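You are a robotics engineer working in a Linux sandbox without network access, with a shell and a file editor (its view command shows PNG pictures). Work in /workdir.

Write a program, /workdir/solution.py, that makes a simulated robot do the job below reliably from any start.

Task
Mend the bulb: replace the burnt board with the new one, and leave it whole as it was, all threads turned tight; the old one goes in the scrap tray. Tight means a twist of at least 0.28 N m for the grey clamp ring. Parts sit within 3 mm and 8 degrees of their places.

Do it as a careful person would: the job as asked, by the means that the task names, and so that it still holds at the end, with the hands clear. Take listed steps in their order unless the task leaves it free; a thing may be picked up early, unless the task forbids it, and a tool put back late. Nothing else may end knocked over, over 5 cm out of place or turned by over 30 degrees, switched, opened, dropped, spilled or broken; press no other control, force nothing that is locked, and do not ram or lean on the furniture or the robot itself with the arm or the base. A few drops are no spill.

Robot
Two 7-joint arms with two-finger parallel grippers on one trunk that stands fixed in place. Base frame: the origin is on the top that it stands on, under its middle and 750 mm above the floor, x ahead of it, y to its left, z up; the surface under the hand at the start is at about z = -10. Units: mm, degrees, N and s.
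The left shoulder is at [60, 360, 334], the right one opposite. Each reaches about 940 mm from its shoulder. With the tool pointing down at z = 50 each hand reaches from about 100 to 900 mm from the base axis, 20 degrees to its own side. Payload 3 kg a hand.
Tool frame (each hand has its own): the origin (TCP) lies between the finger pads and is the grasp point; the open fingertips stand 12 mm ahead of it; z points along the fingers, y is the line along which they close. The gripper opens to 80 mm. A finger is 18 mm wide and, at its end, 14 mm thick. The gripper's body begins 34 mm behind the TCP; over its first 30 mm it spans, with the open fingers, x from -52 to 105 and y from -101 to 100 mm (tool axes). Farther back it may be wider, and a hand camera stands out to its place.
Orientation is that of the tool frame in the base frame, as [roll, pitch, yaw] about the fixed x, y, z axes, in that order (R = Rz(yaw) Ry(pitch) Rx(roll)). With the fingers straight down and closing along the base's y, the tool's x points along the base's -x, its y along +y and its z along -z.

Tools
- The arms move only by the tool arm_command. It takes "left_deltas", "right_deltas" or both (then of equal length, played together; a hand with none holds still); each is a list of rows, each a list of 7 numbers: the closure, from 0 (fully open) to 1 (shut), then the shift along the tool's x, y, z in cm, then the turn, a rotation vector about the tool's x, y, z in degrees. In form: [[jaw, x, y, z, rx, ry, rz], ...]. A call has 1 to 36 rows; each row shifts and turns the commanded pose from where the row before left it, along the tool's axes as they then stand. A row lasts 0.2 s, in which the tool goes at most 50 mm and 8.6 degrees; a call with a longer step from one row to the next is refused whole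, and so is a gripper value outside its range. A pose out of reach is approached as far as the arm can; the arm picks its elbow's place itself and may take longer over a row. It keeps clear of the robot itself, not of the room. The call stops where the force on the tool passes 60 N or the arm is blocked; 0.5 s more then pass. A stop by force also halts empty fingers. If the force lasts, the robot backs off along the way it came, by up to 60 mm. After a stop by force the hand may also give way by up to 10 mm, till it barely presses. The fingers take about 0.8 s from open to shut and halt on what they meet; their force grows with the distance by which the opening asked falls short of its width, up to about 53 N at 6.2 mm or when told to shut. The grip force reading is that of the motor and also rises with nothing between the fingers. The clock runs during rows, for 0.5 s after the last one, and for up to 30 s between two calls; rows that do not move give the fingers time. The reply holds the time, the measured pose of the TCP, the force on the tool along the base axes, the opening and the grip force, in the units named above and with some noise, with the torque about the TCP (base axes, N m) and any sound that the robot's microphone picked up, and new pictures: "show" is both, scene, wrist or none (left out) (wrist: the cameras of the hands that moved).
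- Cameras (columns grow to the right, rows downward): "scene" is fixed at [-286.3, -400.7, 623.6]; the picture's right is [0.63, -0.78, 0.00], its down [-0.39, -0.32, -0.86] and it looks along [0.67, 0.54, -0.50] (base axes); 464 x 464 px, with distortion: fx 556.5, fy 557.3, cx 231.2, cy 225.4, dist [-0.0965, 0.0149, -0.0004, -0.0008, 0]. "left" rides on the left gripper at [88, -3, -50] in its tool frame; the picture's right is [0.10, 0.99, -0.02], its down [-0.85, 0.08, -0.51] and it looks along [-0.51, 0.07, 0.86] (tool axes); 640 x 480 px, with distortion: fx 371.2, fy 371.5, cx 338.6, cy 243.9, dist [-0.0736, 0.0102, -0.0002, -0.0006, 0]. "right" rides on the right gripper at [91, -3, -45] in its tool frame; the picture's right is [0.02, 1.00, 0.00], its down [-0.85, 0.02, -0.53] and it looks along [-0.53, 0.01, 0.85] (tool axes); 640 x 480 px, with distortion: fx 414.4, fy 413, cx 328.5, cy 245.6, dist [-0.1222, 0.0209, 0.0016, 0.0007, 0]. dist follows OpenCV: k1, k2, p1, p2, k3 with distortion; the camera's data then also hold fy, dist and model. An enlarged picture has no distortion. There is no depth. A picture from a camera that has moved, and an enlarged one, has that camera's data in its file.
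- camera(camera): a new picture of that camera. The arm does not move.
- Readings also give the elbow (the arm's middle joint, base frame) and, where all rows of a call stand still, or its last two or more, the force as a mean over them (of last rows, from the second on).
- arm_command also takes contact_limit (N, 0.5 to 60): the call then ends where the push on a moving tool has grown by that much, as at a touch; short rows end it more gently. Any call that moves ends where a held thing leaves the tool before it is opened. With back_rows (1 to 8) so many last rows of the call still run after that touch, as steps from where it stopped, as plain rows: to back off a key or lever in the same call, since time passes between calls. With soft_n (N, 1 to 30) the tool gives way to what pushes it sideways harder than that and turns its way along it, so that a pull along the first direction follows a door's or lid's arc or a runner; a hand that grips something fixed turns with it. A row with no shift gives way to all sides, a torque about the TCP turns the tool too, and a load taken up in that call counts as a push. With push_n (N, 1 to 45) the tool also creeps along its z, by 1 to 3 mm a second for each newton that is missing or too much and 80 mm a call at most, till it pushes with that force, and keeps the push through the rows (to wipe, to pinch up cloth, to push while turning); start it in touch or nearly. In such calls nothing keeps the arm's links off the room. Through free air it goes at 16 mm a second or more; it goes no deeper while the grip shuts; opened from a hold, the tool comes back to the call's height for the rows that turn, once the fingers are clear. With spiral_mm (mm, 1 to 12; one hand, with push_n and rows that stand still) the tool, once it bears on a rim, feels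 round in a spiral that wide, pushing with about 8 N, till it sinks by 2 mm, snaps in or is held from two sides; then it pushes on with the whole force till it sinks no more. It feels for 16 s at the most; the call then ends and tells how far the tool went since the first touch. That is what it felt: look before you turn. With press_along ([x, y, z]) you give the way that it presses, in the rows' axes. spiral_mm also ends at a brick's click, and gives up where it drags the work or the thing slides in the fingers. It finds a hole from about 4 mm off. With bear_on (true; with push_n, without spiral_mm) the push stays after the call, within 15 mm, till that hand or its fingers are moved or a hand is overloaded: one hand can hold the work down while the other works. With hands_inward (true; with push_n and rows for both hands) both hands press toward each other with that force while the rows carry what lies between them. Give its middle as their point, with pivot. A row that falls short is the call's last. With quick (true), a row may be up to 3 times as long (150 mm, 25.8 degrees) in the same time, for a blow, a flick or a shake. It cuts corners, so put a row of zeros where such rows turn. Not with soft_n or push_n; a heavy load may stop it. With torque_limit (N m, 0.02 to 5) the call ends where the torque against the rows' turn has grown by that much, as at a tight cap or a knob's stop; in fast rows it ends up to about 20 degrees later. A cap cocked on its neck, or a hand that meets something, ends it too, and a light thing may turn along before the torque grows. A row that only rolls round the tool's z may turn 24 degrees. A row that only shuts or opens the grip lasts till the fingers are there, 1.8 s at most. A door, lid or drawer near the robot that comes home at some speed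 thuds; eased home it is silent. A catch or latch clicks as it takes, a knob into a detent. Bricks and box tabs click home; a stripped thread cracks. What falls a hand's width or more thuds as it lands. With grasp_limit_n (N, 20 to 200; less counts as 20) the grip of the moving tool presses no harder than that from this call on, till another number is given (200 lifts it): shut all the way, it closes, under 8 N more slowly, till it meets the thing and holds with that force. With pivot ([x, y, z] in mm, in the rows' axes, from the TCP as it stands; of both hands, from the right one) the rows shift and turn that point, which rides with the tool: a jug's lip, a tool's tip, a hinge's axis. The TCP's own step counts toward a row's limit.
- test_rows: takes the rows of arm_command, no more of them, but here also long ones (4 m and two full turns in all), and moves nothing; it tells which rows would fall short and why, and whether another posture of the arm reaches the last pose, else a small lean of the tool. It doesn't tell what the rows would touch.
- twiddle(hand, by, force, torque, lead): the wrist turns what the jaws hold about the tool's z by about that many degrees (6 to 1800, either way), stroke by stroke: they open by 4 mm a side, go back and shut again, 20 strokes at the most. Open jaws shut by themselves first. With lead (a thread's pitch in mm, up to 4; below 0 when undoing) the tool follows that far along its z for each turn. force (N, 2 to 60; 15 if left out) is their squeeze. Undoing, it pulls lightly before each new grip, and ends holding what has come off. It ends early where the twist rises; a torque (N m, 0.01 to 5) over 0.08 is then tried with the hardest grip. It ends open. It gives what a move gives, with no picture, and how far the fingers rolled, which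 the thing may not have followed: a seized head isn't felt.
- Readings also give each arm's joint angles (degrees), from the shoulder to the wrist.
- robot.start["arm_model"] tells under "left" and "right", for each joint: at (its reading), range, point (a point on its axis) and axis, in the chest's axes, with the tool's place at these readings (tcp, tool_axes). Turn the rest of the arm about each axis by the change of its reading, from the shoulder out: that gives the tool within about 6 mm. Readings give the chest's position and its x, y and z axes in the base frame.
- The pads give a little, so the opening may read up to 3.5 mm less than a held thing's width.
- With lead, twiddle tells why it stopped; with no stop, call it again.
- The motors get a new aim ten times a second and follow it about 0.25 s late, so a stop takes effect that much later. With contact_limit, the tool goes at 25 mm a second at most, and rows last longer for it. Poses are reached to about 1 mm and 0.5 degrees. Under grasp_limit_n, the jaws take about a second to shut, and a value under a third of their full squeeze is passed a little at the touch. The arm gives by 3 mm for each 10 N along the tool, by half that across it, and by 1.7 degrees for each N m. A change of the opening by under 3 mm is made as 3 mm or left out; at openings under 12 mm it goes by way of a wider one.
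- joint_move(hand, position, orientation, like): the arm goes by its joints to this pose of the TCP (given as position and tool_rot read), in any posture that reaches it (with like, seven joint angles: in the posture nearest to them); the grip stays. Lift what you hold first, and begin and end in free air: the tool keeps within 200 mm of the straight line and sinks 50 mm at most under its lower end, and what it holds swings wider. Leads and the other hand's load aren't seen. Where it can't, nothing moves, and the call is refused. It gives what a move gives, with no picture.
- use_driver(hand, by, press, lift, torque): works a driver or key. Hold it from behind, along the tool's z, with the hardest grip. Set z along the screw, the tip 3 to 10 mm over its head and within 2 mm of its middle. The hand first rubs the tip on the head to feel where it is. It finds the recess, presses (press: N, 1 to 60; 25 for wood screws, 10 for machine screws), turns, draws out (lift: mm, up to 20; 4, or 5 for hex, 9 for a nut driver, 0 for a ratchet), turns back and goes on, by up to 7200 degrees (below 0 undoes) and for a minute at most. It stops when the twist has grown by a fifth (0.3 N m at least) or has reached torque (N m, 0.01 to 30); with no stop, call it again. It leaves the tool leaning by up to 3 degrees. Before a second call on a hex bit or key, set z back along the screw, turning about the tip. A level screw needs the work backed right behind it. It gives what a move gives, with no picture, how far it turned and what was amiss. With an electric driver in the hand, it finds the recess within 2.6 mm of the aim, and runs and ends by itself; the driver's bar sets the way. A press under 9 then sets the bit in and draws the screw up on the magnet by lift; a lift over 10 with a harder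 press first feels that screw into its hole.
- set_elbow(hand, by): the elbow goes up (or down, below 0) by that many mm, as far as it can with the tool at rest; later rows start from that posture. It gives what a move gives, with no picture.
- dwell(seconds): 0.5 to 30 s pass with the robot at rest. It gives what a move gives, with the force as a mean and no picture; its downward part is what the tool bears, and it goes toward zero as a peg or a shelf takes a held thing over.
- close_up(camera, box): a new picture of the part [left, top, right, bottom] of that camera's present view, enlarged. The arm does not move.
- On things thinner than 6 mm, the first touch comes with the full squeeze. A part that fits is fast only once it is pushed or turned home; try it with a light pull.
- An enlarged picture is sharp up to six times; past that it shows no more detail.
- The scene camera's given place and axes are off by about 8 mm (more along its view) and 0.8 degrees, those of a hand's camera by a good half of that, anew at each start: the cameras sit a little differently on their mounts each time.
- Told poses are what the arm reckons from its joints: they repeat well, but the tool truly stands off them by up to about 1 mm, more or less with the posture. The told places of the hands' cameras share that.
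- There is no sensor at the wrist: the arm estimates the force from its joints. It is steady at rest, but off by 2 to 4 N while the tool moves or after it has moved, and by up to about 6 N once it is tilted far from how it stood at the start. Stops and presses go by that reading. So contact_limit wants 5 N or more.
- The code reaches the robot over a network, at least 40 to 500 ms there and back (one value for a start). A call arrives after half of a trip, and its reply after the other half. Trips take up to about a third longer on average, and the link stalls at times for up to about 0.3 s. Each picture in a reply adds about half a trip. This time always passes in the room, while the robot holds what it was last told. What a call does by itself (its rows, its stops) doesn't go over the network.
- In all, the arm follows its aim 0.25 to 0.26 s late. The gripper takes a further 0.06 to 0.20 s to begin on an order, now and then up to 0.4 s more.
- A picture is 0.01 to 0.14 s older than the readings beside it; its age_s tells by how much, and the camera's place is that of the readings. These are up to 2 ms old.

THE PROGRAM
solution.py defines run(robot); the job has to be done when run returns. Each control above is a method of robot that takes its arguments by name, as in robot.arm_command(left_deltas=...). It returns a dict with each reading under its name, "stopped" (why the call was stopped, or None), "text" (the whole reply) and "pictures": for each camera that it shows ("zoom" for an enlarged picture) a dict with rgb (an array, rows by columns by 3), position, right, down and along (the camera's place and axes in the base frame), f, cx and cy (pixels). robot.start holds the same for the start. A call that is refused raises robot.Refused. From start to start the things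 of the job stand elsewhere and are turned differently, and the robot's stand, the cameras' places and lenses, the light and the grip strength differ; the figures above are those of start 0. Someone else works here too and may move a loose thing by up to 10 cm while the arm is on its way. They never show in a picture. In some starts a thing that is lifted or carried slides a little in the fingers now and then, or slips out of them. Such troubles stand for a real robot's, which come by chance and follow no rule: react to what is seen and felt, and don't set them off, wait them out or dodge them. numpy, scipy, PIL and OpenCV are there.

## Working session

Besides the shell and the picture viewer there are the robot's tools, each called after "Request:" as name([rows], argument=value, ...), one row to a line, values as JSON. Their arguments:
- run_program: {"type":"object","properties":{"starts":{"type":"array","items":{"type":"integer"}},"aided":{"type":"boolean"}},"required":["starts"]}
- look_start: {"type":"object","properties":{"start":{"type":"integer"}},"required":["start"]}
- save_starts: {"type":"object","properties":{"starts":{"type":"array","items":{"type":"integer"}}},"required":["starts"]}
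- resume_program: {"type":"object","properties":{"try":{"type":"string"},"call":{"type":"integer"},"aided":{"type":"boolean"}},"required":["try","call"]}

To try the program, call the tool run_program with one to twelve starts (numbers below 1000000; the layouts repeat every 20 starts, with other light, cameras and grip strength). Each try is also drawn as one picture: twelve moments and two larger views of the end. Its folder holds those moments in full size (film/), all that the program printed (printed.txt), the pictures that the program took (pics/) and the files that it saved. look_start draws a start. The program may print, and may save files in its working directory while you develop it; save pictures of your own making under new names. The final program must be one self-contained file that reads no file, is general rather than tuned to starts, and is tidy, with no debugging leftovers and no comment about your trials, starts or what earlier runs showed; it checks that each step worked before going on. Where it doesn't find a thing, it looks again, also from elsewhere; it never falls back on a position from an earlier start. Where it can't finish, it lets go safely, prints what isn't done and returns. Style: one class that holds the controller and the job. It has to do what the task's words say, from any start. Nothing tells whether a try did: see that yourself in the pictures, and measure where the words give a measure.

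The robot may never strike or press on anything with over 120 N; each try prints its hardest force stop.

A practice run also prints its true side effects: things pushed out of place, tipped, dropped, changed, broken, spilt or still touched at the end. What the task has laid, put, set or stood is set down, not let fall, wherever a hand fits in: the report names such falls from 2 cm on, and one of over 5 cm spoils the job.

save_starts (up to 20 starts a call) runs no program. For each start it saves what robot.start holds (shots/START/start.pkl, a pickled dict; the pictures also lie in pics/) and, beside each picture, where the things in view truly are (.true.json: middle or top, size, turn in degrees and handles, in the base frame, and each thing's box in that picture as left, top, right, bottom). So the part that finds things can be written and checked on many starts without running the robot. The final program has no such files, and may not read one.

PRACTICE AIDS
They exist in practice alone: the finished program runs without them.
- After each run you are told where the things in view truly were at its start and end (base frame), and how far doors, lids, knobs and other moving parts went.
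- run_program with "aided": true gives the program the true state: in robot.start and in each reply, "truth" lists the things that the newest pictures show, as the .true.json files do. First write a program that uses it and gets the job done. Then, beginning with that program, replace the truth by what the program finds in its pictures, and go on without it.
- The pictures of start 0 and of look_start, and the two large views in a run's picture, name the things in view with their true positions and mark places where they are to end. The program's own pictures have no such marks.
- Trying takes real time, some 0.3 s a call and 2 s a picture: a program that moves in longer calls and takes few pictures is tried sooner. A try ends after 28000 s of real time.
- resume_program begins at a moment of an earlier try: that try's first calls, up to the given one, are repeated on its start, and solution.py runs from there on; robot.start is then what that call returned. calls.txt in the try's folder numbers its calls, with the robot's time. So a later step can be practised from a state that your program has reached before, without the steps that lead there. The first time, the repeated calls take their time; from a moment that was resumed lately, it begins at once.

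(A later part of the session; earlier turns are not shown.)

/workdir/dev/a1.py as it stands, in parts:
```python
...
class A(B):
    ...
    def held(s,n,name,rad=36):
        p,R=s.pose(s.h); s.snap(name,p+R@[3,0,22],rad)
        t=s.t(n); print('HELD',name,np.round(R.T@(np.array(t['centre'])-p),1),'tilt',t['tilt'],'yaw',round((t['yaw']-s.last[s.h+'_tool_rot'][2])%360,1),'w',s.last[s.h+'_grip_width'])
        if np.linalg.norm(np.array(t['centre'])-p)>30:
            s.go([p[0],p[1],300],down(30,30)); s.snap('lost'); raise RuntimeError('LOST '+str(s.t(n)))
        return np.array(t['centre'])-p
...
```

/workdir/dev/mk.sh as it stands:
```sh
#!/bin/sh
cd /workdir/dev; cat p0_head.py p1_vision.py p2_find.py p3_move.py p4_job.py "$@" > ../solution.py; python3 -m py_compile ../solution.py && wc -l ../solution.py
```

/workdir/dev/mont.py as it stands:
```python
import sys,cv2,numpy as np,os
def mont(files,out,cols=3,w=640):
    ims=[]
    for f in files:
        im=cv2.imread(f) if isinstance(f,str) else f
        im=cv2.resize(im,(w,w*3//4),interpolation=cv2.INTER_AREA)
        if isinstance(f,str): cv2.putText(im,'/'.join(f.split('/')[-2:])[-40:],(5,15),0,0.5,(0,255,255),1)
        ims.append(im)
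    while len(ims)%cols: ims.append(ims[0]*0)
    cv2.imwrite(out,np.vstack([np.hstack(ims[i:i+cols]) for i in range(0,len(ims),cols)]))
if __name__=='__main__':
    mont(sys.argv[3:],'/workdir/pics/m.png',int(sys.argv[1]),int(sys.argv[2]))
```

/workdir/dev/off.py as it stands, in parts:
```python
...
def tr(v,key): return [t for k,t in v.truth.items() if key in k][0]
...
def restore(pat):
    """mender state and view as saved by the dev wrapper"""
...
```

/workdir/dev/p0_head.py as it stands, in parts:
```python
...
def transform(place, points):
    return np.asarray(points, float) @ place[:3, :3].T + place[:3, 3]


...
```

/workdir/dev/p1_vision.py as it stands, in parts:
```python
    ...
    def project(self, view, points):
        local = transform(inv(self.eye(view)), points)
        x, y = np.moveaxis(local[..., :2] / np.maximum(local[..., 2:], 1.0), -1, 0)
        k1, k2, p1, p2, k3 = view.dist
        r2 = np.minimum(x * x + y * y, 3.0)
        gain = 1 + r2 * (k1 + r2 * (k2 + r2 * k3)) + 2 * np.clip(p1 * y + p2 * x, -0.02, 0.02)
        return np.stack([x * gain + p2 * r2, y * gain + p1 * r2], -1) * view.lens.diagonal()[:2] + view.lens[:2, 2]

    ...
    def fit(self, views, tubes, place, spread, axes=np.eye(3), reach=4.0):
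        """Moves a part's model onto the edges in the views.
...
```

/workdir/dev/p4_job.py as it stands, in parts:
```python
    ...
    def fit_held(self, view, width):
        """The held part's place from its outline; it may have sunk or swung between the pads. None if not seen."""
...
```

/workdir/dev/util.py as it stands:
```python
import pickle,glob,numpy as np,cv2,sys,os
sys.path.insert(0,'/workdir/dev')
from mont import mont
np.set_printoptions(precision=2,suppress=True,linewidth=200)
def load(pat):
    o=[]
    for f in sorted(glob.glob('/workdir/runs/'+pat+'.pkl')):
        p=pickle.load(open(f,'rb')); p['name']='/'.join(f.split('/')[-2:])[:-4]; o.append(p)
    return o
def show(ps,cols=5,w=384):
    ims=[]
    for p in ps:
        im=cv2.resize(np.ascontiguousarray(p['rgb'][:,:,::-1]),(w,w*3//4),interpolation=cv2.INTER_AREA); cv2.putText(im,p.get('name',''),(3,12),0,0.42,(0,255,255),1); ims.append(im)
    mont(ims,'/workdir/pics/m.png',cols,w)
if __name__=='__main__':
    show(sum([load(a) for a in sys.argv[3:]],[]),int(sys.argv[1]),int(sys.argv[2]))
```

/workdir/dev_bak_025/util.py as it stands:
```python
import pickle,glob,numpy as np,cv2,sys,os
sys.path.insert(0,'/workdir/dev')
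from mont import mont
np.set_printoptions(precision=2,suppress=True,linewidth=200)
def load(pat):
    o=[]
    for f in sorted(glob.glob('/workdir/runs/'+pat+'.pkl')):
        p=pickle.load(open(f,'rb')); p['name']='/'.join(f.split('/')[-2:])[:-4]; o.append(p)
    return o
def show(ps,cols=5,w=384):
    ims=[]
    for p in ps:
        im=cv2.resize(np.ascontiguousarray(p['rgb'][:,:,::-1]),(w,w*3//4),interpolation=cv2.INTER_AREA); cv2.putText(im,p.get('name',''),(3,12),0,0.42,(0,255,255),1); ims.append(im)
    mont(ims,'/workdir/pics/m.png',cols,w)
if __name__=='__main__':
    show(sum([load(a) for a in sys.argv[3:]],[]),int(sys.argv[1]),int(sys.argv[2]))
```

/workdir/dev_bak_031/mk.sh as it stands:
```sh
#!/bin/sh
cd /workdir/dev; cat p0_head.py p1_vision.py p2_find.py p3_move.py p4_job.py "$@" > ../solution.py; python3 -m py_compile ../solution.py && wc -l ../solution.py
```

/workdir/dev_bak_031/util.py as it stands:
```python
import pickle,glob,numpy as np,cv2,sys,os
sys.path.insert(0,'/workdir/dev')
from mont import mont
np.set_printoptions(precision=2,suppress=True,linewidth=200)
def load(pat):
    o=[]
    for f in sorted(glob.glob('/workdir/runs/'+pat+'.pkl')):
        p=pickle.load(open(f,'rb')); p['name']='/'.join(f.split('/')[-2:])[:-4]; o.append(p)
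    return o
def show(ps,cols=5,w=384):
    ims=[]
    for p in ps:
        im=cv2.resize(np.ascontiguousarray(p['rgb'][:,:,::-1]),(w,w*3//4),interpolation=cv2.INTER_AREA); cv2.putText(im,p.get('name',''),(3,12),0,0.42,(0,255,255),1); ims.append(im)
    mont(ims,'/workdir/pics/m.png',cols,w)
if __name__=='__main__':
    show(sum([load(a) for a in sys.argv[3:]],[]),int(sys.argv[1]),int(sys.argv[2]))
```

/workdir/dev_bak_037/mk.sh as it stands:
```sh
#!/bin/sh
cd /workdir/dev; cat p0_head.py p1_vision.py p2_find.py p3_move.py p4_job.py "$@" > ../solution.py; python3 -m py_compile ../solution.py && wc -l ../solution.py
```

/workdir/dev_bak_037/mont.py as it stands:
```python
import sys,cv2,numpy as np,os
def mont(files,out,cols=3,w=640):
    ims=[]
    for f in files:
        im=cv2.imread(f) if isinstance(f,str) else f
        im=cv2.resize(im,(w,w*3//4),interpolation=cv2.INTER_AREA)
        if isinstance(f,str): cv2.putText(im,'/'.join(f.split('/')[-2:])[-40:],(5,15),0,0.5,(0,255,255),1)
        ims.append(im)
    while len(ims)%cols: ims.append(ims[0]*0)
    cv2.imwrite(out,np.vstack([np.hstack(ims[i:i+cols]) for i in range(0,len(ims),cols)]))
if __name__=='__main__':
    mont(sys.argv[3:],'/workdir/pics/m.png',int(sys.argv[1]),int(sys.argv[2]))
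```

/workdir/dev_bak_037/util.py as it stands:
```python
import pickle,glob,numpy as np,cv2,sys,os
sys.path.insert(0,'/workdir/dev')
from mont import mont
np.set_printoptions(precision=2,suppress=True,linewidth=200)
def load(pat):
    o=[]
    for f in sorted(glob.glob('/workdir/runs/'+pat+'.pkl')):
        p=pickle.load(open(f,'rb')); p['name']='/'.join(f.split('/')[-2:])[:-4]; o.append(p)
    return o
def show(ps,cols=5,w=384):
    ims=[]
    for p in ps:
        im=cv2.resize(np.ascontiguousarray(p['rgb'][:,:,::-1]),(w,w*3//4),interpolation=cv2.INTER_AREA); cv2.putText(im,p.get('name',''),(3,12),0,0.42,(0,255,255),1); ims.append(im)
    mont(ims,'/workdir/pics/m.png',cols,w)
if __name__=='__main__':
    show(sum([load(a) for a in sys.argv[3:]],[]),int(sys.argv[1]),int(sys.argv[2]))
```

```bash
cd /workdir/dev && cat > t23.py <<'EOF'
from off import *
from multiprocessing import Pool
def job(f):
    run,name=f.split('/')[-2:]
    h=pickle.load(open(f,'rb'))['held']
    if h!='dome': return
    m,view=restore(run+'/'+name[:-4])[0]; I=m.in_hand; P=m.fit_held(view,view.p['width'])
    if P is None: return
    try: D=np.array(tr(view,'dome')['centre'][:2]); Rg=np.array(tr(view,'ring')['centre'][:2])
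    except IndexError: return
    outline = m.project(view, transform(P, 1.04 * m.held.skin-[0,0,1])); cv2.fillConvexPoly(view.free, cv2.convexHull(outline.astype(np.int32)), 0)
    Q,_,s=m.fit([view],m.ring.tubes,m.bulb,[1,1,.3,0,0,0,0],reach=2)
    b=Rg-m.bulb[:2,3]; b2=Rg-Q[:2,3]; b3=Rg-m.ring.place[:2,3]; A=view.tool[:2,:2]
    d=D-transform(P,m.dome.middle)[:2]; d0=D-transform(view.tool@I,m.dome.middle)[:2]
    return run,np.r_[d@A,d0@A,b@A,b2@A,b3@A,(d-b)@A,(d-b2)@A,(d0-b2)@A,(d0-b3)@A,s]
if __name__=='__main__':
    R=[o for o in Pool(2).map(job,sorted(glob.glob('/workdir/runs/03[5-8]*/*inspect_held*'))) if o]; np.set_printoptions(precision=2,suppress=True,linewidth=200)
    A=np.array([o for r,o in R if '58' not in r]); print('d d0 b b2 b3 d-b d-b2 d0-b2 d0-b3 s');print(len(A)); print(A.std(0)); print(abs(A).max(0)); print(A.mean(0)); print(np.sort(A[:,-1]))
    np.set_printoptions(precision=1)
    for r,o in R:
        if abs(o[10:14]).max()>1: print(r,o)
EOF
python3 t23.py
```

```text
d d0 b b2 b3 d-b d-b2 d0-b2 d0-b3 s
39
[0.57 0.42 0.56 0.41 0.4  0.37 0.38 0.33 0.63 0.36 0.6  0.49 0.59 0.44 0.58 0.5  0.77 0.45 0.01]
[1.38 1.08 1.38 0.76 1.18 0.75 1.2  0.79 1.6  1.2  1.75 1.18 2.01 0.88 2.   1.23 1.98 1.59 1.  ]
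[ 0.09 -0.14  0.09  0.09 -0.26 -0.04 -0.52 -0.19  0.03  0.51  0.35 -0.09  0.61  0.05  0.61  0.27  0.06 -0.42  0.98]
[0.95 0.95 0.95 0.95 0.95 0.96 0.96 0.96 0.96 0.97 0.97 0.97 0.97 0.97 0.97 0.98 0.98 0.98 0.98 0.98 0.98 0.98 0.98 0.98 0.98 0.98 0.98 0.98 0.99 0.99 0.99 0.99 0.99 0.99 0.99 0.99 0.99 1.   1.  ]
035_start58 [-0.5  0.5  0.3 -0.4 -0.  -0.4 -0.3 -0.7  0.1  0.3 -0.5  0.8 -0.3  1.1  0.6  0.3  0.2 -0.6  1. ]
035_start58 [-0.9  0.8 -0.6  0.3 -0.  -0.4 -0.5 -0.5  0.1  0.3 -0.9  1.1 -0.4  1.2 -0.2  0.8 -0.8  0.   1. ]
035_start58 [ 2.1  0.1  1.3  1.4 -0.  -0.4 -0.8 -0.7  0.1  0.3  2.1  0.4  2.9  0.8  2.1  2.1  1.2  1.1  0.9]
036_start1035 [ 0.7 -1.1  0.7 -0.1 -0.4 -0.3 -0.3 -0.8 -0.1  0.3  1.  -0.8  0.9 -0.3  0.9  0.7  0.8 -0.5  0.9]
036_start1198 [-1.4  0.2 -1.2  0.  -0.2 -0.3 -0.4 -0.5 -0.1  0.3 -1.1  0.5 -1.   0.6 -0.8  0.5 -1.1 -0.2  1. ]
036_start61 [ 1.1 -0.4  1.1 -0.2 -0.3  0.3 -0.4  0.1 -0.9  0.5  1.4 -0.7  1.5 -0.5  1.5 -0.3  2.  -0.6  1. ]
036_start63 [ 1.4 -0.2  1.4  0.  -0.4  0.1 -0.6 -0.   0.3  0.6  1.7 -0.3  2.  -0.1  2.   0.   1.  -0.6  1. ]
036_start65 [ 0.9 -0.1  0.9  0.   0.2  0.  -0.3  0.1  0.5  1.   0.7 -0.1  1.2 -0.2  1.2 -0.   0.5 -1.   1. ]
037_start69 [ 0.3  0.   0.3  0.5 -0.3 -0.3 -0.9 -0.4 -0.6  0.8  0.6  0.3  1.2  0.4  1.2  0.9  0.9 -0.2  1. ]
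038_start71 [ 0.4 -0.6  0.4 -0.2  0.1  0.6 -0.4  0.2  1.   1.   0.4 -1.2  0.9 -0.8  0.9 -0.4 -0.6 -1.2  1. ]
038_start76 [ 1.  -0.3  1.  -0.1 -0.3  0.4 -0.6 -0.2  1.   0.7  1.3 -0.8  1.6 -0.1  1.6  0.1  0.  -0.7  1. ]
038_start80 [ 0.2  0.2  0.2  0.6 -0.7 -0.6 -1.  -0.6 -0.2  0.4  1.   0.7  1.3  0.8  1.3  1.1  0.4  0.1  1. ]
038_start81 [ 0.7  0.3  0.7  0.5 -0.7  0.6 -0.7  0.2 -0.1  0.7  1.4 -0.4  1.4  0.1  1.4  0.4  0.8 -0.2  1. ]
038_start84 [-0.5 -0.9 -0.5 -0.7 -0.9  0.1 -1.2 -0.1 -0.9  0.9  0.4 -1.   0.7 -0.8  0.7 -0.6  0.4 -1.6  1. ]
```

```bash
cd /workdir/dev && cp -r /workdir/dev /workdir/dev_bak_047 && ./mk.sh wrap.py && df -h /workdir | tail -1 && du -sh /workdir/runs
```

```text
1592 ../solution.py
/dev/vda        252G   11G   71G  13% /
8.7G	/workdir/runs
```

Request:
run_program(starts=[85,86,87,88,89,90,91,92,93,94,95,96], aided=true)

```text
start 85: the program ran to its end; ended at 586 s after 325 calls; force stops 1, the hardest at 60 N; side effects: none; picture: runs/047_start85/film.png
truly, at the start (base frame, mm): new board middle [271.0, -130.0, 7.0], turned -104.0 degrees; white bulb dome middle [314.0, 74.0, 99.0], turned -86.0 degrees; scrap tray top [387.0, -35.0, 1.0], turned 45.0 degrees; leaflet middle [581.0, 108.0, 125.0], turned -86.0 degrees
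truly, at the end (base frame, mm): white bulb dome middle [314.0, 74.0, 99.0], turned -86.0 degrees; burnt board middle [387.0, -36.0, 11.0], turned -86.0 degrees; scrap tray top [388.0, -35.0, 1.0], turned 45.0 degrees; scrap tray middle [388.0, -35.0, 9.0], turned 45.0 degrees; leaflet middle [581.0, 108.0, 125.0], turned -86.0 degrees
the arm did not get there: stopped in row 9 (right hand): the force on the tool passed its limit at 60 / OK real 740 s

start 86: the program ran to its end; ended at 672 s after 309 calls; force stops 0; side effects: none; picture: runs/047_start86/film.png
truly, at the start (base frame, mm): new board middle [263.0, 64.0, 7.0], turned -37.0 degrees; white bulb dome middle [374.0, 157.0, 108.0], turned -96.0 degrees; scrap tray top [313.0, -56.0, 0.0], turned -99.0 degrees; spray bottle middle [491.0, 534.0, 130.0], turned 102.0 degrees; leaflet middle [632.0, 117.0, 139.0], turned -95.0 degrees; frosted plastic cup middle [504.0, -303.0, 58.0], turned 137.0 degrees; scrap tray middle [313.0, -56.0, 8.0], turned -99.0 degrees
truly, at the end (base frame, mm): new board middle [374.0, 157.0, 100.0], turned -96.0 degrees; white bulb dome middle [374.0, 157.0, 108.0], turned -96.0 degrees; burnt board middle [313.0, -57.0, 11.0], turned -100.0 degrees; scrap tray top [313.0, -56.0, 0.0], turned -99.0 degrees; scrap tray middle [313.0, -56.0, 8.0], turned -99.0 degrees; leaflet middle [632.0, 117.0, 139.0], turned -95.0 degrees
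OK real 860 s

start 87: the program ran to its end; ended at 526 s after 284 calls; force stops 0; side effects: none; picture: runs/047_start87/film.png
truly, at the start (base frame, mm): new board middle [194.0, 64.0, 3.0], turned -90.0 degrees; white bulb dome middle [364.0, 65.0, 104.0], turned -91.0 degrees; spray bottle middle [666.0, -350.0, 127.0], turned 48.0 degrees; leaflet middle [627.0, -32.0, 115.0], turned -88.0 degrees
truly, at the end (base frame, mm): white bulb dome middle [364.0, 65.0, 104.0], turned -92.0 degrees; burnt board middle [295.0, -98.0, 8.0], turned -81.0 degrees; scrap tray top [294.0, -99.0, -4.0], turned -43.0 degrees; scrap tray middle [294.0, -99.0, 5.0], turned -43.0 degrees; leaflet middle [627.0, -32.0, 115.0], turned -88.0 degrees
OK real 725 s

start 88: the program ran to its end; ended at 492 s after 302 calls; force stops 0; side effects: none; picture: runs/047_start88/film.png
truly, at the start (base frame, mm): new board middle [275.0, 36.0, 7.0], turned 122.0 degrees; white bulb dome middle [327.0, 232.0, 108.0], turned -87.0 degrees; scrap tray top [407.0, 61.0, 0.0], turned -86.0 degrees; spray bottle middle [505.0, 591.0, 131.0], turned -71.0 degrees; leaflet middle [577.0, 221.0, 135.0], turned -88.0 degrees; scrap tray middle [407.0, 61.0, 8.0], turned -86.0 degrees
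truly, at the end (base frame, mm): white bulb dome middle [327.0, 232.0, 108.0], turned -88.0 degrees; burnt board middle [408.0, 61.0, 11.0], turned -87.0 degrees; scrap tray top [407.0, 61.0, 0.0], turned -86.0 degrees; scrap tray middle [407.0, 61.0, 8.0], turned -86.0 degrees; leaflet middle [577.0, 221.0, 135.0], turned -88.0 degrees
OK real 731 s

start 89: the program ran to its end; ended at 533 s after 295 calls; force stops 0; side effects: none; picture: runs/047_start89/film.png
truly, at the start (base frame, mm): new board middle [342.0, -104.0, 3.0], turned 141.0 degrees; white bulb dome middle [323.0, 32.0, 101.0], turned -95.0 degrees; scrap tray top [313.0, -275.0, -4.0], turned -88.0 degrees; leaflet middle [554.0, 118.0, 121.0], turned -83.0 degrees; scrap tray middle [313.0, -275.0, 3.0], turned -88.0 degrees; copper armature middle [313.0, 170.0, 47.0], turned -55.0 degrees
truly, at the end (base frame, mm): white bulb dome middle [323.0, 32.0, 101.0], turned -94.0 degrees; burnt board middle [317.0, -273.0, 7.0], turned -115.0 degrees; scrap tray top [313.0, -275.0, -4.0], turned -88.0 degrees; copper armature middle [313.0, 170.0, 47.0], turned -55.0 degrees; leaflet middle [554.0, 118.0, 121.0], turned -83.0 degrees
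OK real 719 s

start 90: the program ran to its end; ended at 550 s after 308 calls; force stops 0; side effects: none; picture: runs/047_start90/film.png
truly, at the start (base frame, mm): new board middle [307.0, 162.0, 11.0], turned -83.0 degrees; white bulb dome middle [342.0, 273.0, 112.0], turned -84.0 degrees; scrap tray top [370.0, -30.0, 3.0], turned -70.0 degrees; spray bottle middle [538.0, 61.0, 134.0], turned 14.0 degrees; leaflet middle [518.0, 391.0, 123.0], turned -73.0 degrees; frosted plastic cup middle [513.0, -218.0, 62.0], turned -19.0 degrees; scrap tray middle [370.0, -30.0, 12.0], turned -70.0 degrees
truly, at the end (base frame, mm): white bulb dome middle [342.0, 273.0, 112.0], turned -85.0 degrees; burnt board middle [370.0, -29.0, 15.0], turned -86.0 degrees; scrap tray top [370.0, -30.0, 3.0], turned -70.0 degrees; spray bottle middle [538.0, 61.0, 134.0], turned 14.0 degrees; scrap tray middle [370.0, -30.0, 12.0], turned -70.0 degrees; frosted plastic cup middle [513.0, -218.0, 62.0], turned -19.0 degrees
OK real 787 s

start 91: the program ran to its end; ended at 518 s after 294 calls; force stops 0; side effects: none; picture: runs/047_start91/film.png
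truly, at the start (base frame, mm): new board middle [358.0, -70.0, 3.0], turned 74.0 degrees; white bulb dome middle [292.0, 78.0, 96.0], turned -87.0 degrees; leaflet middle [568.0, -22.0, 124.0], turned -85.0 degrees
truly, at the end (base frame, mm): white bulb dome middle [292.0, 78.0, 96.0], turned -88.0 degrees; leaflet middle [568.0, -22.0, 124.0], turned -85.0 degrees; scrap tray middle [182.0, -15.0, 5.0], turned -130.0 degrees
OK real 734 s

start 92: the program ran to its end; ended at 508 s after 299 calls; force stops 0; side effects: none; picture: runs/047_start92/film.png
truly, at the start (base frame, mm): new board middle [215.0, 12.0, 7.0], turned 19.0 degrees; white bulb dome middle [201.0, 126.0, 96.0], turned -85.0 degrees; scrap tray top [168.0, -100.0, 1.0], turned 43.0 degrees; leaflet middle [415.0, 111.0, 121.0], turned -91.0 degrees
truly, at the end (base frame, mm): white bulb dome middle [201.0, 126.0, 96.0], turned -84.0 degrees; burnt board middle [167.0, -93.0, 11.0], turned -4.0 degrees; scrap tray top [168.0, -100.0, 1.0], turned 43.0 degrees; leaflet middle [415.0, 111.0, 121.0], turned -91.0 degrees; scrap tray middle [168.0, -100.0, 8.0], turned 43.0 degrees
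OK real 770 s

start 93: the program ran to its end; ended at 535 s after 306 calls; force stops 0; side effects: none; picture: runs/047_start93/film.png
truly, at the start (base frame, mm): new board middle [136.0, 31.0, 8.0], turned 91.0 degrees; white bulb dome middle [279.0, 129.0, 100.0], turned -88.0 degrees; scrap tray top [290.0, -54.0, 2.0], turned 162.0 degrees; leaflet middle [446.0, 241.0, 121.0], turned -88.0 degrees
truly, at the end (base frame, mm): white bulb dome middle [279.0, 129.0, 100.0], turned -88.0 degrees; burnt board middle [292.0, -54.0, 12.0], turned -58.0 degrees; scrap tray top [291.0, -54.0, 2.0], turned 162.0 degrees; scrap tray middle [291.0, -54.0, 11.0], turned 162.0 degrees; leaflet middle [446.0, 241.0, 121.0], turned -88.0 degrees
OK real 731 s

start 94: the program ran to its end; ended at 637 s after 339 calls; force stops 0; side effects: none; picture: runs/047_start94/film.png
truly, at the start (base frame, mm): new board middle [257.0, -37.0, 2.0], turned 28.0 degrees; white bulb dome middle [234.0, 158.0, 93.0], turned -92.0 degrees; scrap tray top [121.0, -10.0, -4.0], turned -166.0 degrees; leaflet middle [485.0, 121.0, 118.0], turned -89.0 degrees
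truly, at the end (base frame, mm): white bulb dome middle [234.0, 158.0, 93.0], turned -93.0 degrees; burnt board middle [121.0, -11.0, 6.0], turned 17.0 degrees; scrap tray top [121.0, -10.0, -4.0], turned -166.0 degrees; leaflet middle [485.0, 121.0, 118.0], turned -89.0 degrees; scrap tray middle [121.0, -10.0, 4.0], turned -166.0 degrees
the dome slipped out of the fingers / the clamp ring slipped out of the fingers / OK real 827 s

start 95: the program ran to its end; ended at 493 s after 288 calls; force stops 0; side effects: none; picture: runs/047_start95/film.png
truly, at the start (base frame, mm): new board middle [185.0, 50.0, 2.0], turned -121.0 degrees; white bulb dome middle [314.0, 143.0, 102.0], turned -86.0 degrees; scrap tray top [405.0, 21.0, -6.0], turned -96.0 degrees; frosted plastic cup middle [407.0, 533.0, 54.0], turned -28.0 degrees; leaflet middle [575.0, 180.0, 124.0], turned -87.0 degrees; scrap tray middle [405.0, 21.0, 2.0], turned -96.0 degrees; copper armature middle [358.0, 289.0, 46.0], turned 149.0 degrees
truly, at the end (base frame, mm): white bulb dome middle [314.0, 143.0, 102.0], turned -87.0 degrees; burnt board middle [405.0, 22.0, 5.0], turned -86.0 degrees; scrap tray top [405.0, 21.0, -6.0], turned -96.0 degrees; scrap tray middle [405.0, 21.0, 2.0], turned -96.0 degrees; leaflet middle [575.0, 180.0, 124.0], turned -87.0 degrees; copper armature middle [358.0, 289.0, 46.0], turned 149.0 degrees
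OK real 722 s

start 96: the program ran to its end; ended at 876 s after 458 calls; force stops 0; side effects: none; picture: runs/047_start96/film.png
truly, at the start (base frame, mm): white bulb dome middle [233.0, 148.0, 102.0], turned -90.0 degrees; scrap tray top [182.0, -143.0, -1.0], turned 17.0 degrees; leaflet middle [395.0, 194.0, 118.0], turned -96.0 degrees
truly, at the end (base frame, mm): white bulb dome middle [233.0, 148.0, 102.0], turned 96.0 degrees; burnt board middle [181.0, -140.0, 10.0], turned -25.0 degrees; scrap tray top [182.0, -142.0, -1.0], turned 17.0 degrees; leaflet middle [395.0, 194.0, 118.0], turned -96.0 degrees; scrap tray middle [182.0, -142.0, 7.0], turned 17.0 degrees
OK real 1026 s
```

```bash
cd /workdir/runs && grep -n -B7 -A8 'Mishap' 047_start85/log.txt | cut -c1-230; echo ======; grep -E '^(STEP|CONFIRM|HELD|LOWER|APPROACH (pick|park|set_on)|NEAR|Mishap)' 047_start96/log.txt | cut -c1-190 | head -90
```

```text
105-   #117 t228.2 n13 [180.7, -20.0, 140.8] [-180.0, 0.1, 29.9] F [0.0, -0.3, -0.2] Mz 0.08 w 47.8 65.5 q [-72, 11, 139, 162, -16, 26, -128]
106-   #118 t233.1 n21 [180.4, -20.3, 40.9] [-180.0, 0.1, 30.1] F [-1.5, 1.6, 1.0] Mz 0.06 w 47.8 64.8 q [-68, -17, 150, 157, 49, 11, -175] contact14
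107-   #119 set_elbow 10.0 [38.1, -194.1, 614.0] -> [67.1, -200.9, 619.0] [180.5, -20.4, 41.0] 47.8 65.2 q [-83, -14, 162, 159, 34, 8, -165] 1.3000000000000114 None
108-APPROACH park [180.  -20.   10.9 210.   -0.1   0. ] 1119/8143 clear 28 slack 11
109-   #120 t235.5 n2 [180.4, -20.3, 40.9] [-180.0, 0.1, 30.1] F [-1.5, -0.4, -0.1] Mz -0.1 w 47.8 65.9 q [-83, -15, 162, 159, 34, 8, -165]
110-   #121 t237.2 n5 [179.8, -19.4, 23.0] [-180.0, 0.1, 30.1] F [-0.1, 0.0, 1.7] Mz 0.05 w 47.8 64.8 q [-83, -19, 164, 156, 47, 6, -175] contact9
111-   #122 t239.5 n16 [180.1, -20.4, 13.1] [179.9, 0.1, 30.1] F [-1.2, -0.6, 0.7] Mz 0.08 w 47.8 65.1 q [-81, -22, 164, 154, 56, 6, -182] contact6 stops so far: 1, the hardest at 60 N stopped in row 9 (right hand): the force on t
112:Mishap: the arm did not get there: stopped in row 9 (right hand): the force on the tool passed its limit at 60 N (the readings are from after the stop); the commanded pose is now the measured one
113-   #124 t241.6 n4 [179.8, -19.9, 40.9] [-180.0, 0.1, 30.1] F [-0.3, -1.1, -0.1] Mz -0.13 w 47.8 65.6 q [-68, -17, 150, 157, 49, 11, -175] stops so far: 1, the hardest at 60 N
114-   #125 set_elbow 10.0 [38.1, -194.1, 613.9] -> [61.0, -199.0, 618.0] [180.0, -19.6, 40.9] 47.8 65.6 q [-80, -15, 159, 158, 38, 8, -167] 1.3000000000000114 None
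115-APPROACH park [180.  -20.   10.9 210.   -0.1   0. ] 1119/8143 clear 28 slack 11
116-   #126 t244.0 n2 [180.0, -19.7, 40.9] [-180.0, 0.1, 30.1] F [-0.9, 0.5, -0.4] Mz -0.03 w 47.8 65.7 q [-80, -15, 159, 158, 38, 8, -167] stops so far: 1, the hardest at 60 N
117-   #127 t245.7 n5 [179.5, -19.6, 22.3] [-180.0, 0.1, 30.1] F [0.2, 1.7, 1.4] Mz -0.04 w 47.8 65.2 q [-79, -20, 162, 155, 51, 7, -178] contact9 stops so far: 1, the hardest at 60 N
118-   #128 t248.2 n16 [179.9, -19.8, 13.1] [-180.0, 0.1, 30.1] F [-0.6, 0.4, 1.5] Mz 0.01 w 47.8 65.2 q [-69, -24, 154, 152, 66, 11, -189] contact6 stops so far: 1, the hardest at 60 N stopped in row 9 (right hand): the force on 
119-LOWER 2.2
120-   #129 t249.5 n1 [180.0, -19.9, 13.1] [179.9, 0.1, 30.1] F [-0.8, -0.2, 1.1] Mz 0.02 w 67.9 0.1 q [-69, -24, 154, 152, 66, 11, -189] grasp_l200 stops so far: 1, the hardest at 60 N
======
STEP stow_left_arm call 0
STEP survey call 4
NEAR RECOGNISE 19 new board [ 283.1 -485.6    9.7] [ 284.6 -491.2    2.9] ax[10.8 10.6 55.3] yaw-0.6 q 0.39 TRUE [350.0, -62.0] [-5.0, 16.0] tilt0 yaw2.0
NEAR RECOGNISE 22 new board [ 283.1 -485.6    9.7] [ 282.6 -483.5   -1.3] ax[ 6.4 -2.4 56.9] yaw0.3 q 0.39 TRUE [350.0, -62.0] [-5.0, 16.0] tilt0 yaw2.0
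STEP chart call 86
NEAR RECOGNISE 28 new board [354.  406.3  18.9] [403.3 392.8  21.4] ax[  6.1  55.4 -13.3] yaw-6.0 q 0.24 TRUE [350.0, -62.0] [-5.0, 16.0] tilt0 yaw2.0
NEAR RECOGNISE 31 new board [354.  406.3  18.9] [402.8 392.7  21.5] ax[  6.1  55.5 -13. ] yaw-6.0 q 0.24 TRUE [350.0, -62.0] [-5.0, 16.0] tilt0 yaw2.0
NEAR RECOGNISE 34 new board [307.7 270.1  21.3] [316.  268.8  52. ] ax[56.4 -9.7 -3.4] yaw92.8 q 0.32 TRUE [350.0, -62.0] [-5.0, 16.0] tilt0 yaw2.0
NEAR RECOGNISE 48 new board [350.1 -62.5   6.9] [350.2 -62.4  -4.7] ax[-0.3 -0.7 57.3] yaw-0.0 q 0.91 TRUE [350.0, -62.0] [-5.0, 16.0] tilt0 yaw2.0
STEP remove_dome call 178
APPROACH pick_up [233.  147.9 105.8  20.    0.    0. ] 340/931 clear 58 slack 39
CONFIRM 49 dome [232.4 148.2  78.6] ax[ 0.2  0.1 57.3] yaw-0.0 was [233.  147.9  78.5] sup 0.96 TRUE [233.0, 148.0] [78.0, 126.0] tilt0 yaw-90.0
APPROACH park [180.4   0.2  22.5 210.   -0.2   0. ] 459/3774 clear 46 slack 17
LOWER 0.8
CONFIRM 50 dome [179.6  -0.1  -4.4] ax[ 0.   0.1 57.3] yaw-169.8 was [179.5   0.1  -5. ] sup 1.00 TRUE [180.0, 0.0] [-5.0, 43.0] tilt0 yaw100.0
STEP measure_ring call 197
STEP remove_ring call 204
APPROACH park [ 320.  -160.    10.    30.     0.2    0. ] 368/3944 clear 42 slack 6
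LOWER 8.0
CONFIRM 53 clamp ring [ 318.8 -159.9   -4.1] ax[ 0.1 -0.  57.3] yaw-109.7 was [ 319.8 -159.7   -5.5] sup 0.94 TRUE [320.0, -160.0] [-5.0, 12.0] tilt0 yaw154.0
STEP scrap_old_board call 244
APPROACH pick_up [232.8 148.  105.7  20.    0.    0. ] 340/931 clear 65 slack 39
CONFIRM 54 burnt board [232.7 147.9  84.9] ax[-0.2 -0.1 57.3] yaw-0.0 was [232.8 148.   84. ] sup 1.00 TRUE [233.0, 148.0] [84.0, 105.0] tilt0 yaw-90.0
LOWER 0.8
CONFIRM 56 burnt board [ 180.5 -139.8   -0.4] ax[ 0.  -0.2 57.3] yaw58.8 was [ 182.8 -135.4   -1. ] sup 0.98 TRUE [181.0, -140.0] [-1.0, 20.0] tilt0 yaw-25.0
STEP measure_pins call 264
STEP fit_new_board call 273
CONFIRM 62 new board [349.9 -62.5  -4.9] ax[ 0.1 -0.2 57.3] yaw1.8 was [350.2 -62.4  -4.7] sup 0.98 TRUE [350.0, -62.0] [-5.0, 16.0] tilt0 yaw2.0
APPROACH pick_up [350.  -62.6  16.9  50.    0.    0. ] 20/931 clear 7 slack 21
CONFIRM 63 new board [350.2 -62.1  -4.6] ax[-0.1  0.2 57.3] yaw1.6 was [349.9 -62.5  -4.9] sup 0.98 TRUE [350.0, -62.0] [-5.0, 16.0] tilt0 yaw2.0
HELD 64 new board True [-0.   0.4 22. ] ax[ -1.   -0.1 -57.3] yaw51.6 was [-0.4  0.  22.1] ax[  0.    0.3 -57.3] yaw-131.5 world [232.2 147.6 107.6] ax[-0.4  0.9 57.3] yaw-92.6 sup 0.98 TRUE
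LOWER 0.3
CONFIRM 65 new board [232.2 147.7  84.1] ax[-0.   0.1 57.3] yaw90.0 was [232.4 148.5  84. ] sup 0.98 TRUE [233.0, 148.0] [84.0, 105.0] tilt0 yaw90.0
STEP fit_ring call 299
APPROACH pick_up [ 318.8 -159.9   12.9   30.    10.     0. ] 267/931 clear 61 slack 30
CONFIRM 66 clamp ring [ 319.  -159.6   -4. ] ax[ 0.1 -0.  57.3] yaw-109.7 was [ 318.8 -159.9   -4.1] sup 0.93 TRUE [320.0, -160.0] [-5.0, 12.0] tilt0 yaw154.0
APPROACH set_on_bulb [232.8 148.   99.2 140.    9.8   0. ] 26/49 clear 25 slack 63
HELD 67 clamp ring True [-3.2  0.1 20.5] ax[ 10.4  -0.1 -56.3] yaw-41.5 was [-3.1  0.  17.6] ax[  9.8   0.  -56.5] yaw-41.0 world [233.8 148.5 121.1] ax[ 0.4 -0.3 57.3] yaw0.7 sup 0.90 TRUE 
LOWER 2.5
CONFIRM 68 clamp ring [233.4 147.3  81.9] ax[-0.3  0.  57.3] yaw0.2 was [233.  147.6  81.3] sup 0.87 TRUE [233.0, 148.0] [81.0, 98.0] tilt0 yaw-97.0
CONFIRM 69 clamp ring [233.6 147.6  78.8] ax[-0.3 -0.3 57.3] yaw0.0 was [232.8 148.   78.3] sup 0.89 TRUE [233.0, 148.0] [78.0, 95.0] tilt0 yaw-95.0
STEP fit_dome call 384
APPROACH pick_up [179.6  -0.   22.9 210.    0.    0. ] 242/931 clear 45 slack 17
CONFIRM 70 dome None was [179.6  -0.1  -4.4] sup 0.00 TRUE [124.0, 81.0] [-5.0, 43.0] tilt0 yaw98.0
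NEAR RECOGNISE 76 dome [124.2  81.3  19. ] [124.3  81.2  -4.5] ax[-0.   0.  57.3] yaw-0.0 q 1.00 TRUE [124.0, 81.0] [-5.0, 43.0] tilt0 yaw98.0
APPROACH pick_up [124.3  81.2  22.8 170.  -15.    0. ] 62/931 clear 34 slack 30
CONFIRM 77 dome [124.5  81.3  -4. ] ax[ 0.3  0.  57.3] yaw-0.0 was [124.3  81.2  -4.5] sup 1.00 TRUE [124.0, 81.0] [-5.0, 43.0] tilt0 yaw98.0
APPROACH park [139.7  40.   22.7 180.  -14.6   0. ] 307/4131 clear 35 slack 32
LOWER 1.4
CONFIRM 78 dome [141.   39.6  -4.3] ax[ 0.2  0.1 57.3] yaw9.7 was [141.2  40.   -5. ] sup 1.00 TRUE [141.0, 40.0] [-5.0, 43.0] tilt0 yaw107.0
APPROACH pick_up [141.1  39.7  23.  180.  -10.    0. ] 109/931 clear 34 slack 28
CONFIRM 79 dome [141.1  39.7  -4. ] ax[ 0.3  0.1 57.3] yaw9.7 was [141.   39.6  -4.3] sup 1.00 TRUE [141.0, 40.0] [-5.0, 43.0] tilt0 yaw107.0
APPROACH set_on_bulb [233.  147.9 107.1 170.   -9.9   0. ] 24/49 clear 24 slack 57
HELD 80 dome True [ 4.5  0.3 26.5] ax[ -9.9  -0.1 -56.4] yaw-9.9 was [ 4.5  0.  27.3] ax[ -9.9  -0.1 -56.4] yaw-9.9 world [233.2 147.3 122.7] ax[-0.1  0.2 57.3] yaw-0.3 sup 1.00 TRUE [233.0,
LOWER 1.3
CONFIRM 81 dome [233.  148.1  79.7] ax[ 0.1  0.1 57.3] yaw-0.3 was [233.6 148.   79.3] sup 0.99 TRUE [233.0, 148.0] [79.0, 128.0] tilt0 yaw96.0
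CONFIRM 82 dome [233.  148.   78.4] ax[-0.2  0.1 57.3] yaw-0.3 was [233.  148.1  79.7] sup 0.99 TRUE [233.0, 148.0] [78.0, 126.0] tilt0 yaw96.0
STEP withdraw call 456
```

```bash
cd /workdir/runs && grep -n -B5 -A3 'Mishap' 047_start94/log.txt | cut -c1-250; grep -E '^(STEP|NEAR|Mishap)' 047_start94/log.txt | cut -c1-190; cat 047_start94/printed.txt; ls 047_start94 | grep -v pkl
```

```text
51-   #64 t125.0 n2 [233.9, 158.0, 138.3] [-179.9, 0.1, -160.2] F [0.2, 0.1, 0.2] Mz -0.12 w 77.0 0.1 q [-81, -19, 152, 127, 14, 36, 41]
52-   #65 t127.8 n10 [234.1, 157.9, 96.6] [-179.9, 0.1, -160.2] F [1.1, 0.0, 0.2] Mz -0.19 w 77.0 0.2 q [-69, -28, 142, 126, 30, 34, 30] contact9
53-   #66 t129.5 n1 [233.9, 158.2, 96.6] [-179.9, 0.1, -159.8] F [0.5, 0.4, 0.4] Mz -0.21 w 54.9 31.4 q [-69, -28, 142, 126, 30, 34, 30] grasp_l45
54-   #67 t132.1 n9 [233.5, 157.8, 112.0] [-179.9, 0.1, -159.8] F [-0.2, 1.3, -0.9] Mz -0.23 w 54.9 31.0 q [-67, -26, 140, 126, 28, 35, 31] heard: pop
55-   #68 t133.9 n4 [233.6, 157.6, 138.1] [-179.9, 0.1, -159.8] F [-0.7, 0.7, -0.6] Mz -0.32 w 28.2 0.1 q [-65, -23, 137, 127, 25, 38, 33] stopped in row 4 (right hand): the held thing left the tool; the commanded pose is now the measured one
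56:Mishap: the dome slipped out of the fingers
57-   #69 t135.3 n1 [233.7, 157.7, 138.1] [-179.9, 0.1, -159.8] F [-0.4, 0.9, -0.7] Mz -0.27 w 44.2 0.0 q [-65, -23, 137, 127, 25, 38, 33] grasp_l200
58-   #70 t137.2 n6 [233.4, 157.5, 182.9] [-179.9, 0.1, -159.9] F [-0.2, 1.0, -1.3] Mz -0.27 w 44.2 0.2 q [-60, -17, 131, 126, 19, 42, 37]
59-   #72 t140.4 n10 [204.1, 69.9, 197.6] [-180.0, 15.0, -120.0] F [-0.7, 1.4, -1.2] Mz -0.18 w 44.2 0.2 q [-59, 10, 127, 153, -30, 20, 35]
--
215-   #219 t416.8 n23 [233.3, 158.6, 131.0] [179.7, 0.1, -40.2] F [-1.0, 0.8, -0.7] Mz -0.31 w 46.6 29.8 q [60, 18, 11, 127, -5, 34, -64]
216-APPROACH set_on_bulb [233.4 158.6  88.8 140.   -0.1   0. ] 25/49 clear 25 slack 54
217-HELD 43 clamp ring True [ 0.2 -0.  15.2] ax[ -3.8  -0.3 -57.2] yaw-39.8 was [ 0.4  0.  15.2] ax[ -0.1  -0.3 -57.3] yaw-39.7 world [233.4 158.4 115.8] ax[-2.4  2.8 57.2] yaw-0.4 sup 0.96 TRUE [233.0, 159.0] [108.0, 125.0] tilt0 yaw-96.0
218-   #221 t419.0 n2 [234.2, 157.9, 130.7] [-179.9, 3.6, -39.8] F [-1.0, 2.0, -1.3] Mz 0.03 w 46.6 29.4 q [57, 17, 13, 129, -1, 32, -69]
219-   #222 t420.6 n8 [234.3, 157.9, 111.1] [-179.9, 4.0, -39.8] F [0.3, 0.9, -1.3] Mz 0.03 w 0.1 0.1 q [57, 20, 13, 129, -1, 29, -69] contact9 stopped in row 5 (right hand): the held thing left the tool; the commanded pose is now the measured one
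220:Mishap: the clamp ring slipped out of the fingers
221-   #223 t421.8 n1 [234.3, 158.0, 111.1] [-179.9, 4.0, -39.8] F [0.3, 1.1, -1.4] Mz -0.07 w 16.1 0.0 q [57, 20, 13, 129, -1, 29, -69] grasp_l200
222-   #224 t423.8 n6 [233.8, 157.8, 156.4] [-179.9, 4.0, -39.8] F [-1.1, 0.5, 0.1] Mz -0.32 w 16.1 0.1 q [56, 14, 14, 129, 0, 35, -70]
223-   #226 t426.2 n7 [315.9, 113.6, 197.7] [-180.0, 14.9, -39.9] F [-0.4, -0.2, -1.3] Mz -0.14 w 16.1 0.1 q [44, 9, 14, 130, 19, 40, -96]
STEP stow_left_arm call 0
STEP survey call 4
NEAR RECOGNISE 17 new board [257.8 -37.1   2.6] [257.2 -37.1  -7.7] ax[-0.2 -0.5 57.3] yaw-0.0 q 0.96 TRUE [257.0, -37.0] [-8.0, 12.0] tilt0 yaw28.0
STEP chart call 58
STEP remove_dome call 58
Mishap: the dome slipped out of the fingers
NEAR RECOGNISE 24 dome [233.7 158.2  93.8] [233.7 158.3  71.7] ax[ 0.1 -0.  57.3] yaw-0.1 q 0.94 TRUE [234.0, 158.0] [71.0, 117.0] tilt0 yaw-92.0
STEP measure_ring call 108
STEP remove_ring call 114
STEP scrap_old_board call 153
STEP measure_pins call 173
STEP fit_new_board call 182
STEP fit_ring call 206
Mishap: the clamp ring slipped out of the fingers
NEAR RECOGNISE 49 clamp ring [233.7 158.1  80.6] [233.8 158.2  73.2] ax[-1.  -0.3 57.3] yaw-0.0 q 0.75 TRUE [234.0, 158.0] [73.0, 89.0] tilt0 yaw-87.0
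STEP fit_dome call 304
STEP withdraw call 337
the dome slipped out of the fingers / the clamp ring slipped out of the fingers / OK real 827 s
calls.txt
cwd.txt
film
film.png
log.txt
pics
printed.txt
solution.py
```

```bash
cd /workdir/runs && grep -E 'far RECOG' 047_start96/log.txt | cut -c1-120 | head -42; cd ../dev; python3 util.py 4 400 '047_start96/00[1239]*' '047_start96/01[01]*' '047_start96/04[67]*'
```

```text
far RECOGNISE 14 new board [230. 150. 110.] [223.9 155.5 107.7] ax[-22.4  16.6 -50.1] yaw116.2 q 0.25 TRUE [350.0, -62.0
far RECOGNISE 14 new board [350. -60.  -0.] [350.2 -62.3  -4.1] ax[-0.4  2.1 57.3] yaw0.0 q 0.55 TRUE [350.0, -62.0] [-5
far RECOGNISE 14 new board [ 285. -480.   10.] [ 282.  -484.3   -0.8] ax[ 6.1 -6.9 56.5] yaw0.4 q 0.34 TRUE [350.0, -62.
far RECOGNISE 14 new board [230. 110.  40.] [231.7 106.8  41.9] ax[ 8.3  4.4 56.5] yaw-0.1 q 0.15 TRUE [350.0, -62.0] [-
far RECOGNISE 14 new board [360. 415.  -0.] [392.1 414.4  26.9] ax[ 52.2 -12.7 -19.8] yaw120.7 q 0.34 TRUE [350.0, -62.0
far RECOGNISE 14 new board [565. 395.  -0.] [555.2 397.   13.3] ax[ -1.4  -5.1 -57. ] yaw0.1 q 0.15 TRUE [350.0, -62.0] 
far RECOGNISE 14 new board [ 695. -240.   -0.] [ 675.7 -208.     6.2] ax[34.1 -2.8 46. ] yaw-4.5 q 0.08 TRUE [350.0, -62
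far RECOGNISE 14 new board [ 290. -460.   20.] [ 282.  -484.3   -0.8] ax[ 6.1 -6.9 56.5] yaw0.4 q 0.34 TRUE [350.0, -62.
far RECOGNISE 14 new board [233.  147.9  98.5] [224.  155.5 107.7] ax[-21.8  16.3 -50.4] yaw116.5 q 0.25 TRUE [350.0, -6
far RECOGNISE 14 new board [ 182.  -142.7   10. ] [ 172.9 -156.7   -7.8] ax[  3.9 -11.1  56.1] yaw0.6 q 0.00 TRUE [350.0
far RECOGNISE 25 new board [230. 145. 110.] [232.2 151.7 125.2] ax[-0.1  5.5 57. ] yaw0.1 q 0.19 TRUE [350.0, -62.0] [-5
far RECOGNISE 25 new board [360. 415.  -0.] [345.5 410.2  24. ] ax[ 45.8 -20.8 -27.4] yaw93.6 q 0.39 TRUE [350.0, -62.0]
far RECOGNISE 25 new board [220. 115.  40.] [228.2 112.8  36.9] ax[-6.   5.9 56.7] yaw0.2 q 0.21 TRUE [350.0, -62.0] [-5
far RECOGNISE 25 new board [ 10. 495.  10.] [-23.9 492.6  16.3] ax[-19.9   4.2 -53.6] yaw-0.5 q 0.23 TRUE [350.0, -62.0]
far RECOGNISE 25 new board [230. 185.  40.] [231.  169.2  52.1] ax[  1.9  51.1 -25.9] yaw-1.6 q 0.28 TRUE [350.0, -62.0]
far RECOGNISE 25 new board [-40. 555.  20.] [-32.5 549.2  -2.1] ax[ 2.9 19.  54. ] yaw-0.6 q 0.18 TRUE [350.0, -62.0] [-
far RECOGNISE 25 new board [305. 280.  20.] [318.1 269.   19.5] ax[-56.1   6.1   9.9] yaw17.8 q 0.30 TRUE [350.0, -62.0]
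far RECOGNISE 25 new board [355. 420.  -0.] [345.5 410.2  24. ] ax[ 45.8 -20.8 -27.4] yaw93.6 q 0.39 TRUE [350.0, -62.0]
far RECOGNISE 25 new board [233.  147.9  98.5] [232.  151.7 125.1] ax[-0.3  5.8 57. ] yaw-0.1 q 0.17 TRUE [350.0, -62.0]
far RECOGNISE 25 new board [ 182.  -142.7   10. ] [ 182.  -142.7   10. ] ax[ 0.   0.  57.3] yaw0.0 q 0.00 TRUE [350.0, -
far RECOGNISE 45 new board [230. 150. 110.] [233.6 161.1 107.5] ax[ 16.7  38.2 -39.3] yaw-24.6 q 0.22 TRUE [350.0, -62.0
far RECOGNISE 45 new board [350. -65.  -0.] [350.1 -62.5  -3.7] ax[-0.  -0.2 57.3] yaw-0.1 q 0.59 TRUE [350.0, -62.0] [-
far RECOGNISE 45 new board [ 285. -480.   10.] [ 283.3 -483.7   -1.2] ax[ 1.2 -8.8 56.6] yaw-0.3 q 0.36 TRUE [350.0, -62
far RECOGNISE 45 new board [245. 115.  40.] [242.7 132.1  51.4] ax[ 33.7 -39.8 -23.8] yaw55.9 q 0.16 TRUE [350.0, -62.0]
far RECOGNISE 45 new board [365. 415.  10.] [416.9 420.1  19.9] ax[-55.1  15.3   3.3] yaw64.6 q 0.30 TRUE [350.0, -62.0]
far RECOGNISE 45 new board [685. 540.  -0.] [670.4 568.8  19.4] ax[-40.9 -10.9 -38.7] yaw-177.7 q 0.14 TRUE [350.0, -62.
far RECOGNISE 45 new board [560. 395.  10.] [565.8 391.1   8.8] ax[-43.1   3.5 -37.6] yaw-166.8 q 0.12 TRUE [350.0, -62.
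far RECOGNISE 45 new board [ 290. -460.   20.] [ 287.2 -478.6    1. ] ax[  3.3 -29.   49.3] yaw1.7 q 0.34 TRUE [350.0, -
far RECOGNISE 45 new board [233.  147.9  98.5] [237.3 162.6 101.7] ax[17.3 36.5 40.6] yaw-10.1 q 0.15 TRUE [350.0, -62.0
far RECOGNISE 45 new board [ 182.  -142.7   10. ] [ 171.5 -152.6   -1. ] ax[-0.3  1.  57.3] yaw0.1 q 0.00 TRUE [350.0, -
far RECOGNISE 73 dome [125.  80.  20.] [124.1  81.3  -4.6] ax[ 0.1 -0.  57.3] yaw0.0 q 0.92 TRUE [124.0, 81.0] [-5.0, 43
far RECOGNISE 73 dome [390. 420.  20.] [420.8 424.9  19.3] ax[-52.1  18.7  14.8] yaw27.7 q 0.26 TRUE [124.0, 81.0] [-5.0
far RECOGNISE 73 dome [230. 190.  40.] [274.6 217.5  36.4] ax[-57.   -3.7  -4.6] yaw-175.9 q 0.20 TRUE [124.0, 81.0] [-5
far RECOGNISE 73 dome [ 10. 505.  20.] [-12.3 490.    4.9] ax[-22.5  16.2  50.1] yaw3.9 q 0.22 TRUE [124.0, 81.0] [-5.0,
far RECOGNISE 73 dome [240. 125. 110.] [227.9  92.  122.9] ax[36.4 15.6 41.4] yaw-4.9 q 0.14 TRUE [124.0, 81.0] [-5.0, 4
far RECOGNISE 73 dome [175. 160. 120.] [146.1 189.6 102.3] ax[ -2.3 -10.2  56.3] yaw-0.2 q 0.23 TRUE [124.0, 81.0] [-5.0
far RECOGNISE 73 dome [-15. 615.  10.] [-70.3 605.9  32.8] ax[ 54.5  10.  -14.7] yaw-122.2 q 0.22 TRUE [124.0, 81.0] [-5
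far RECOGNISE 73 dome [365. 425.  -0.] [419.7 417.8  20.9] ax[-51.5  18.6  16.8] yaw24.7 q 0.26 TRUE [124.0, 81.0] [-5.0
far RECOGNISE 73 dome [405. 455.  20.] [420.8 424.9  19.3] ax[-52.1  18.7  14.8] yaw27.7 q 0.26 TRUE [124.0, 81.0] [-5.0
far RECOGNISE 73 dome [232.8 148.   98.3] [232.8 150.5  93.1] ax[ -0.5  -4.9 -57.1] yaw0.1 q 0.23 TRUE [124.0, 81.0] [-5
far RECOGNISE 73 dome [ 182.  -142.7   10. ] [ 167.9 -183.3   40.2] ax[ 30.5  38.5 -29.5] yaw-58.0 q 0.07 TRUE [124.0, 8
```

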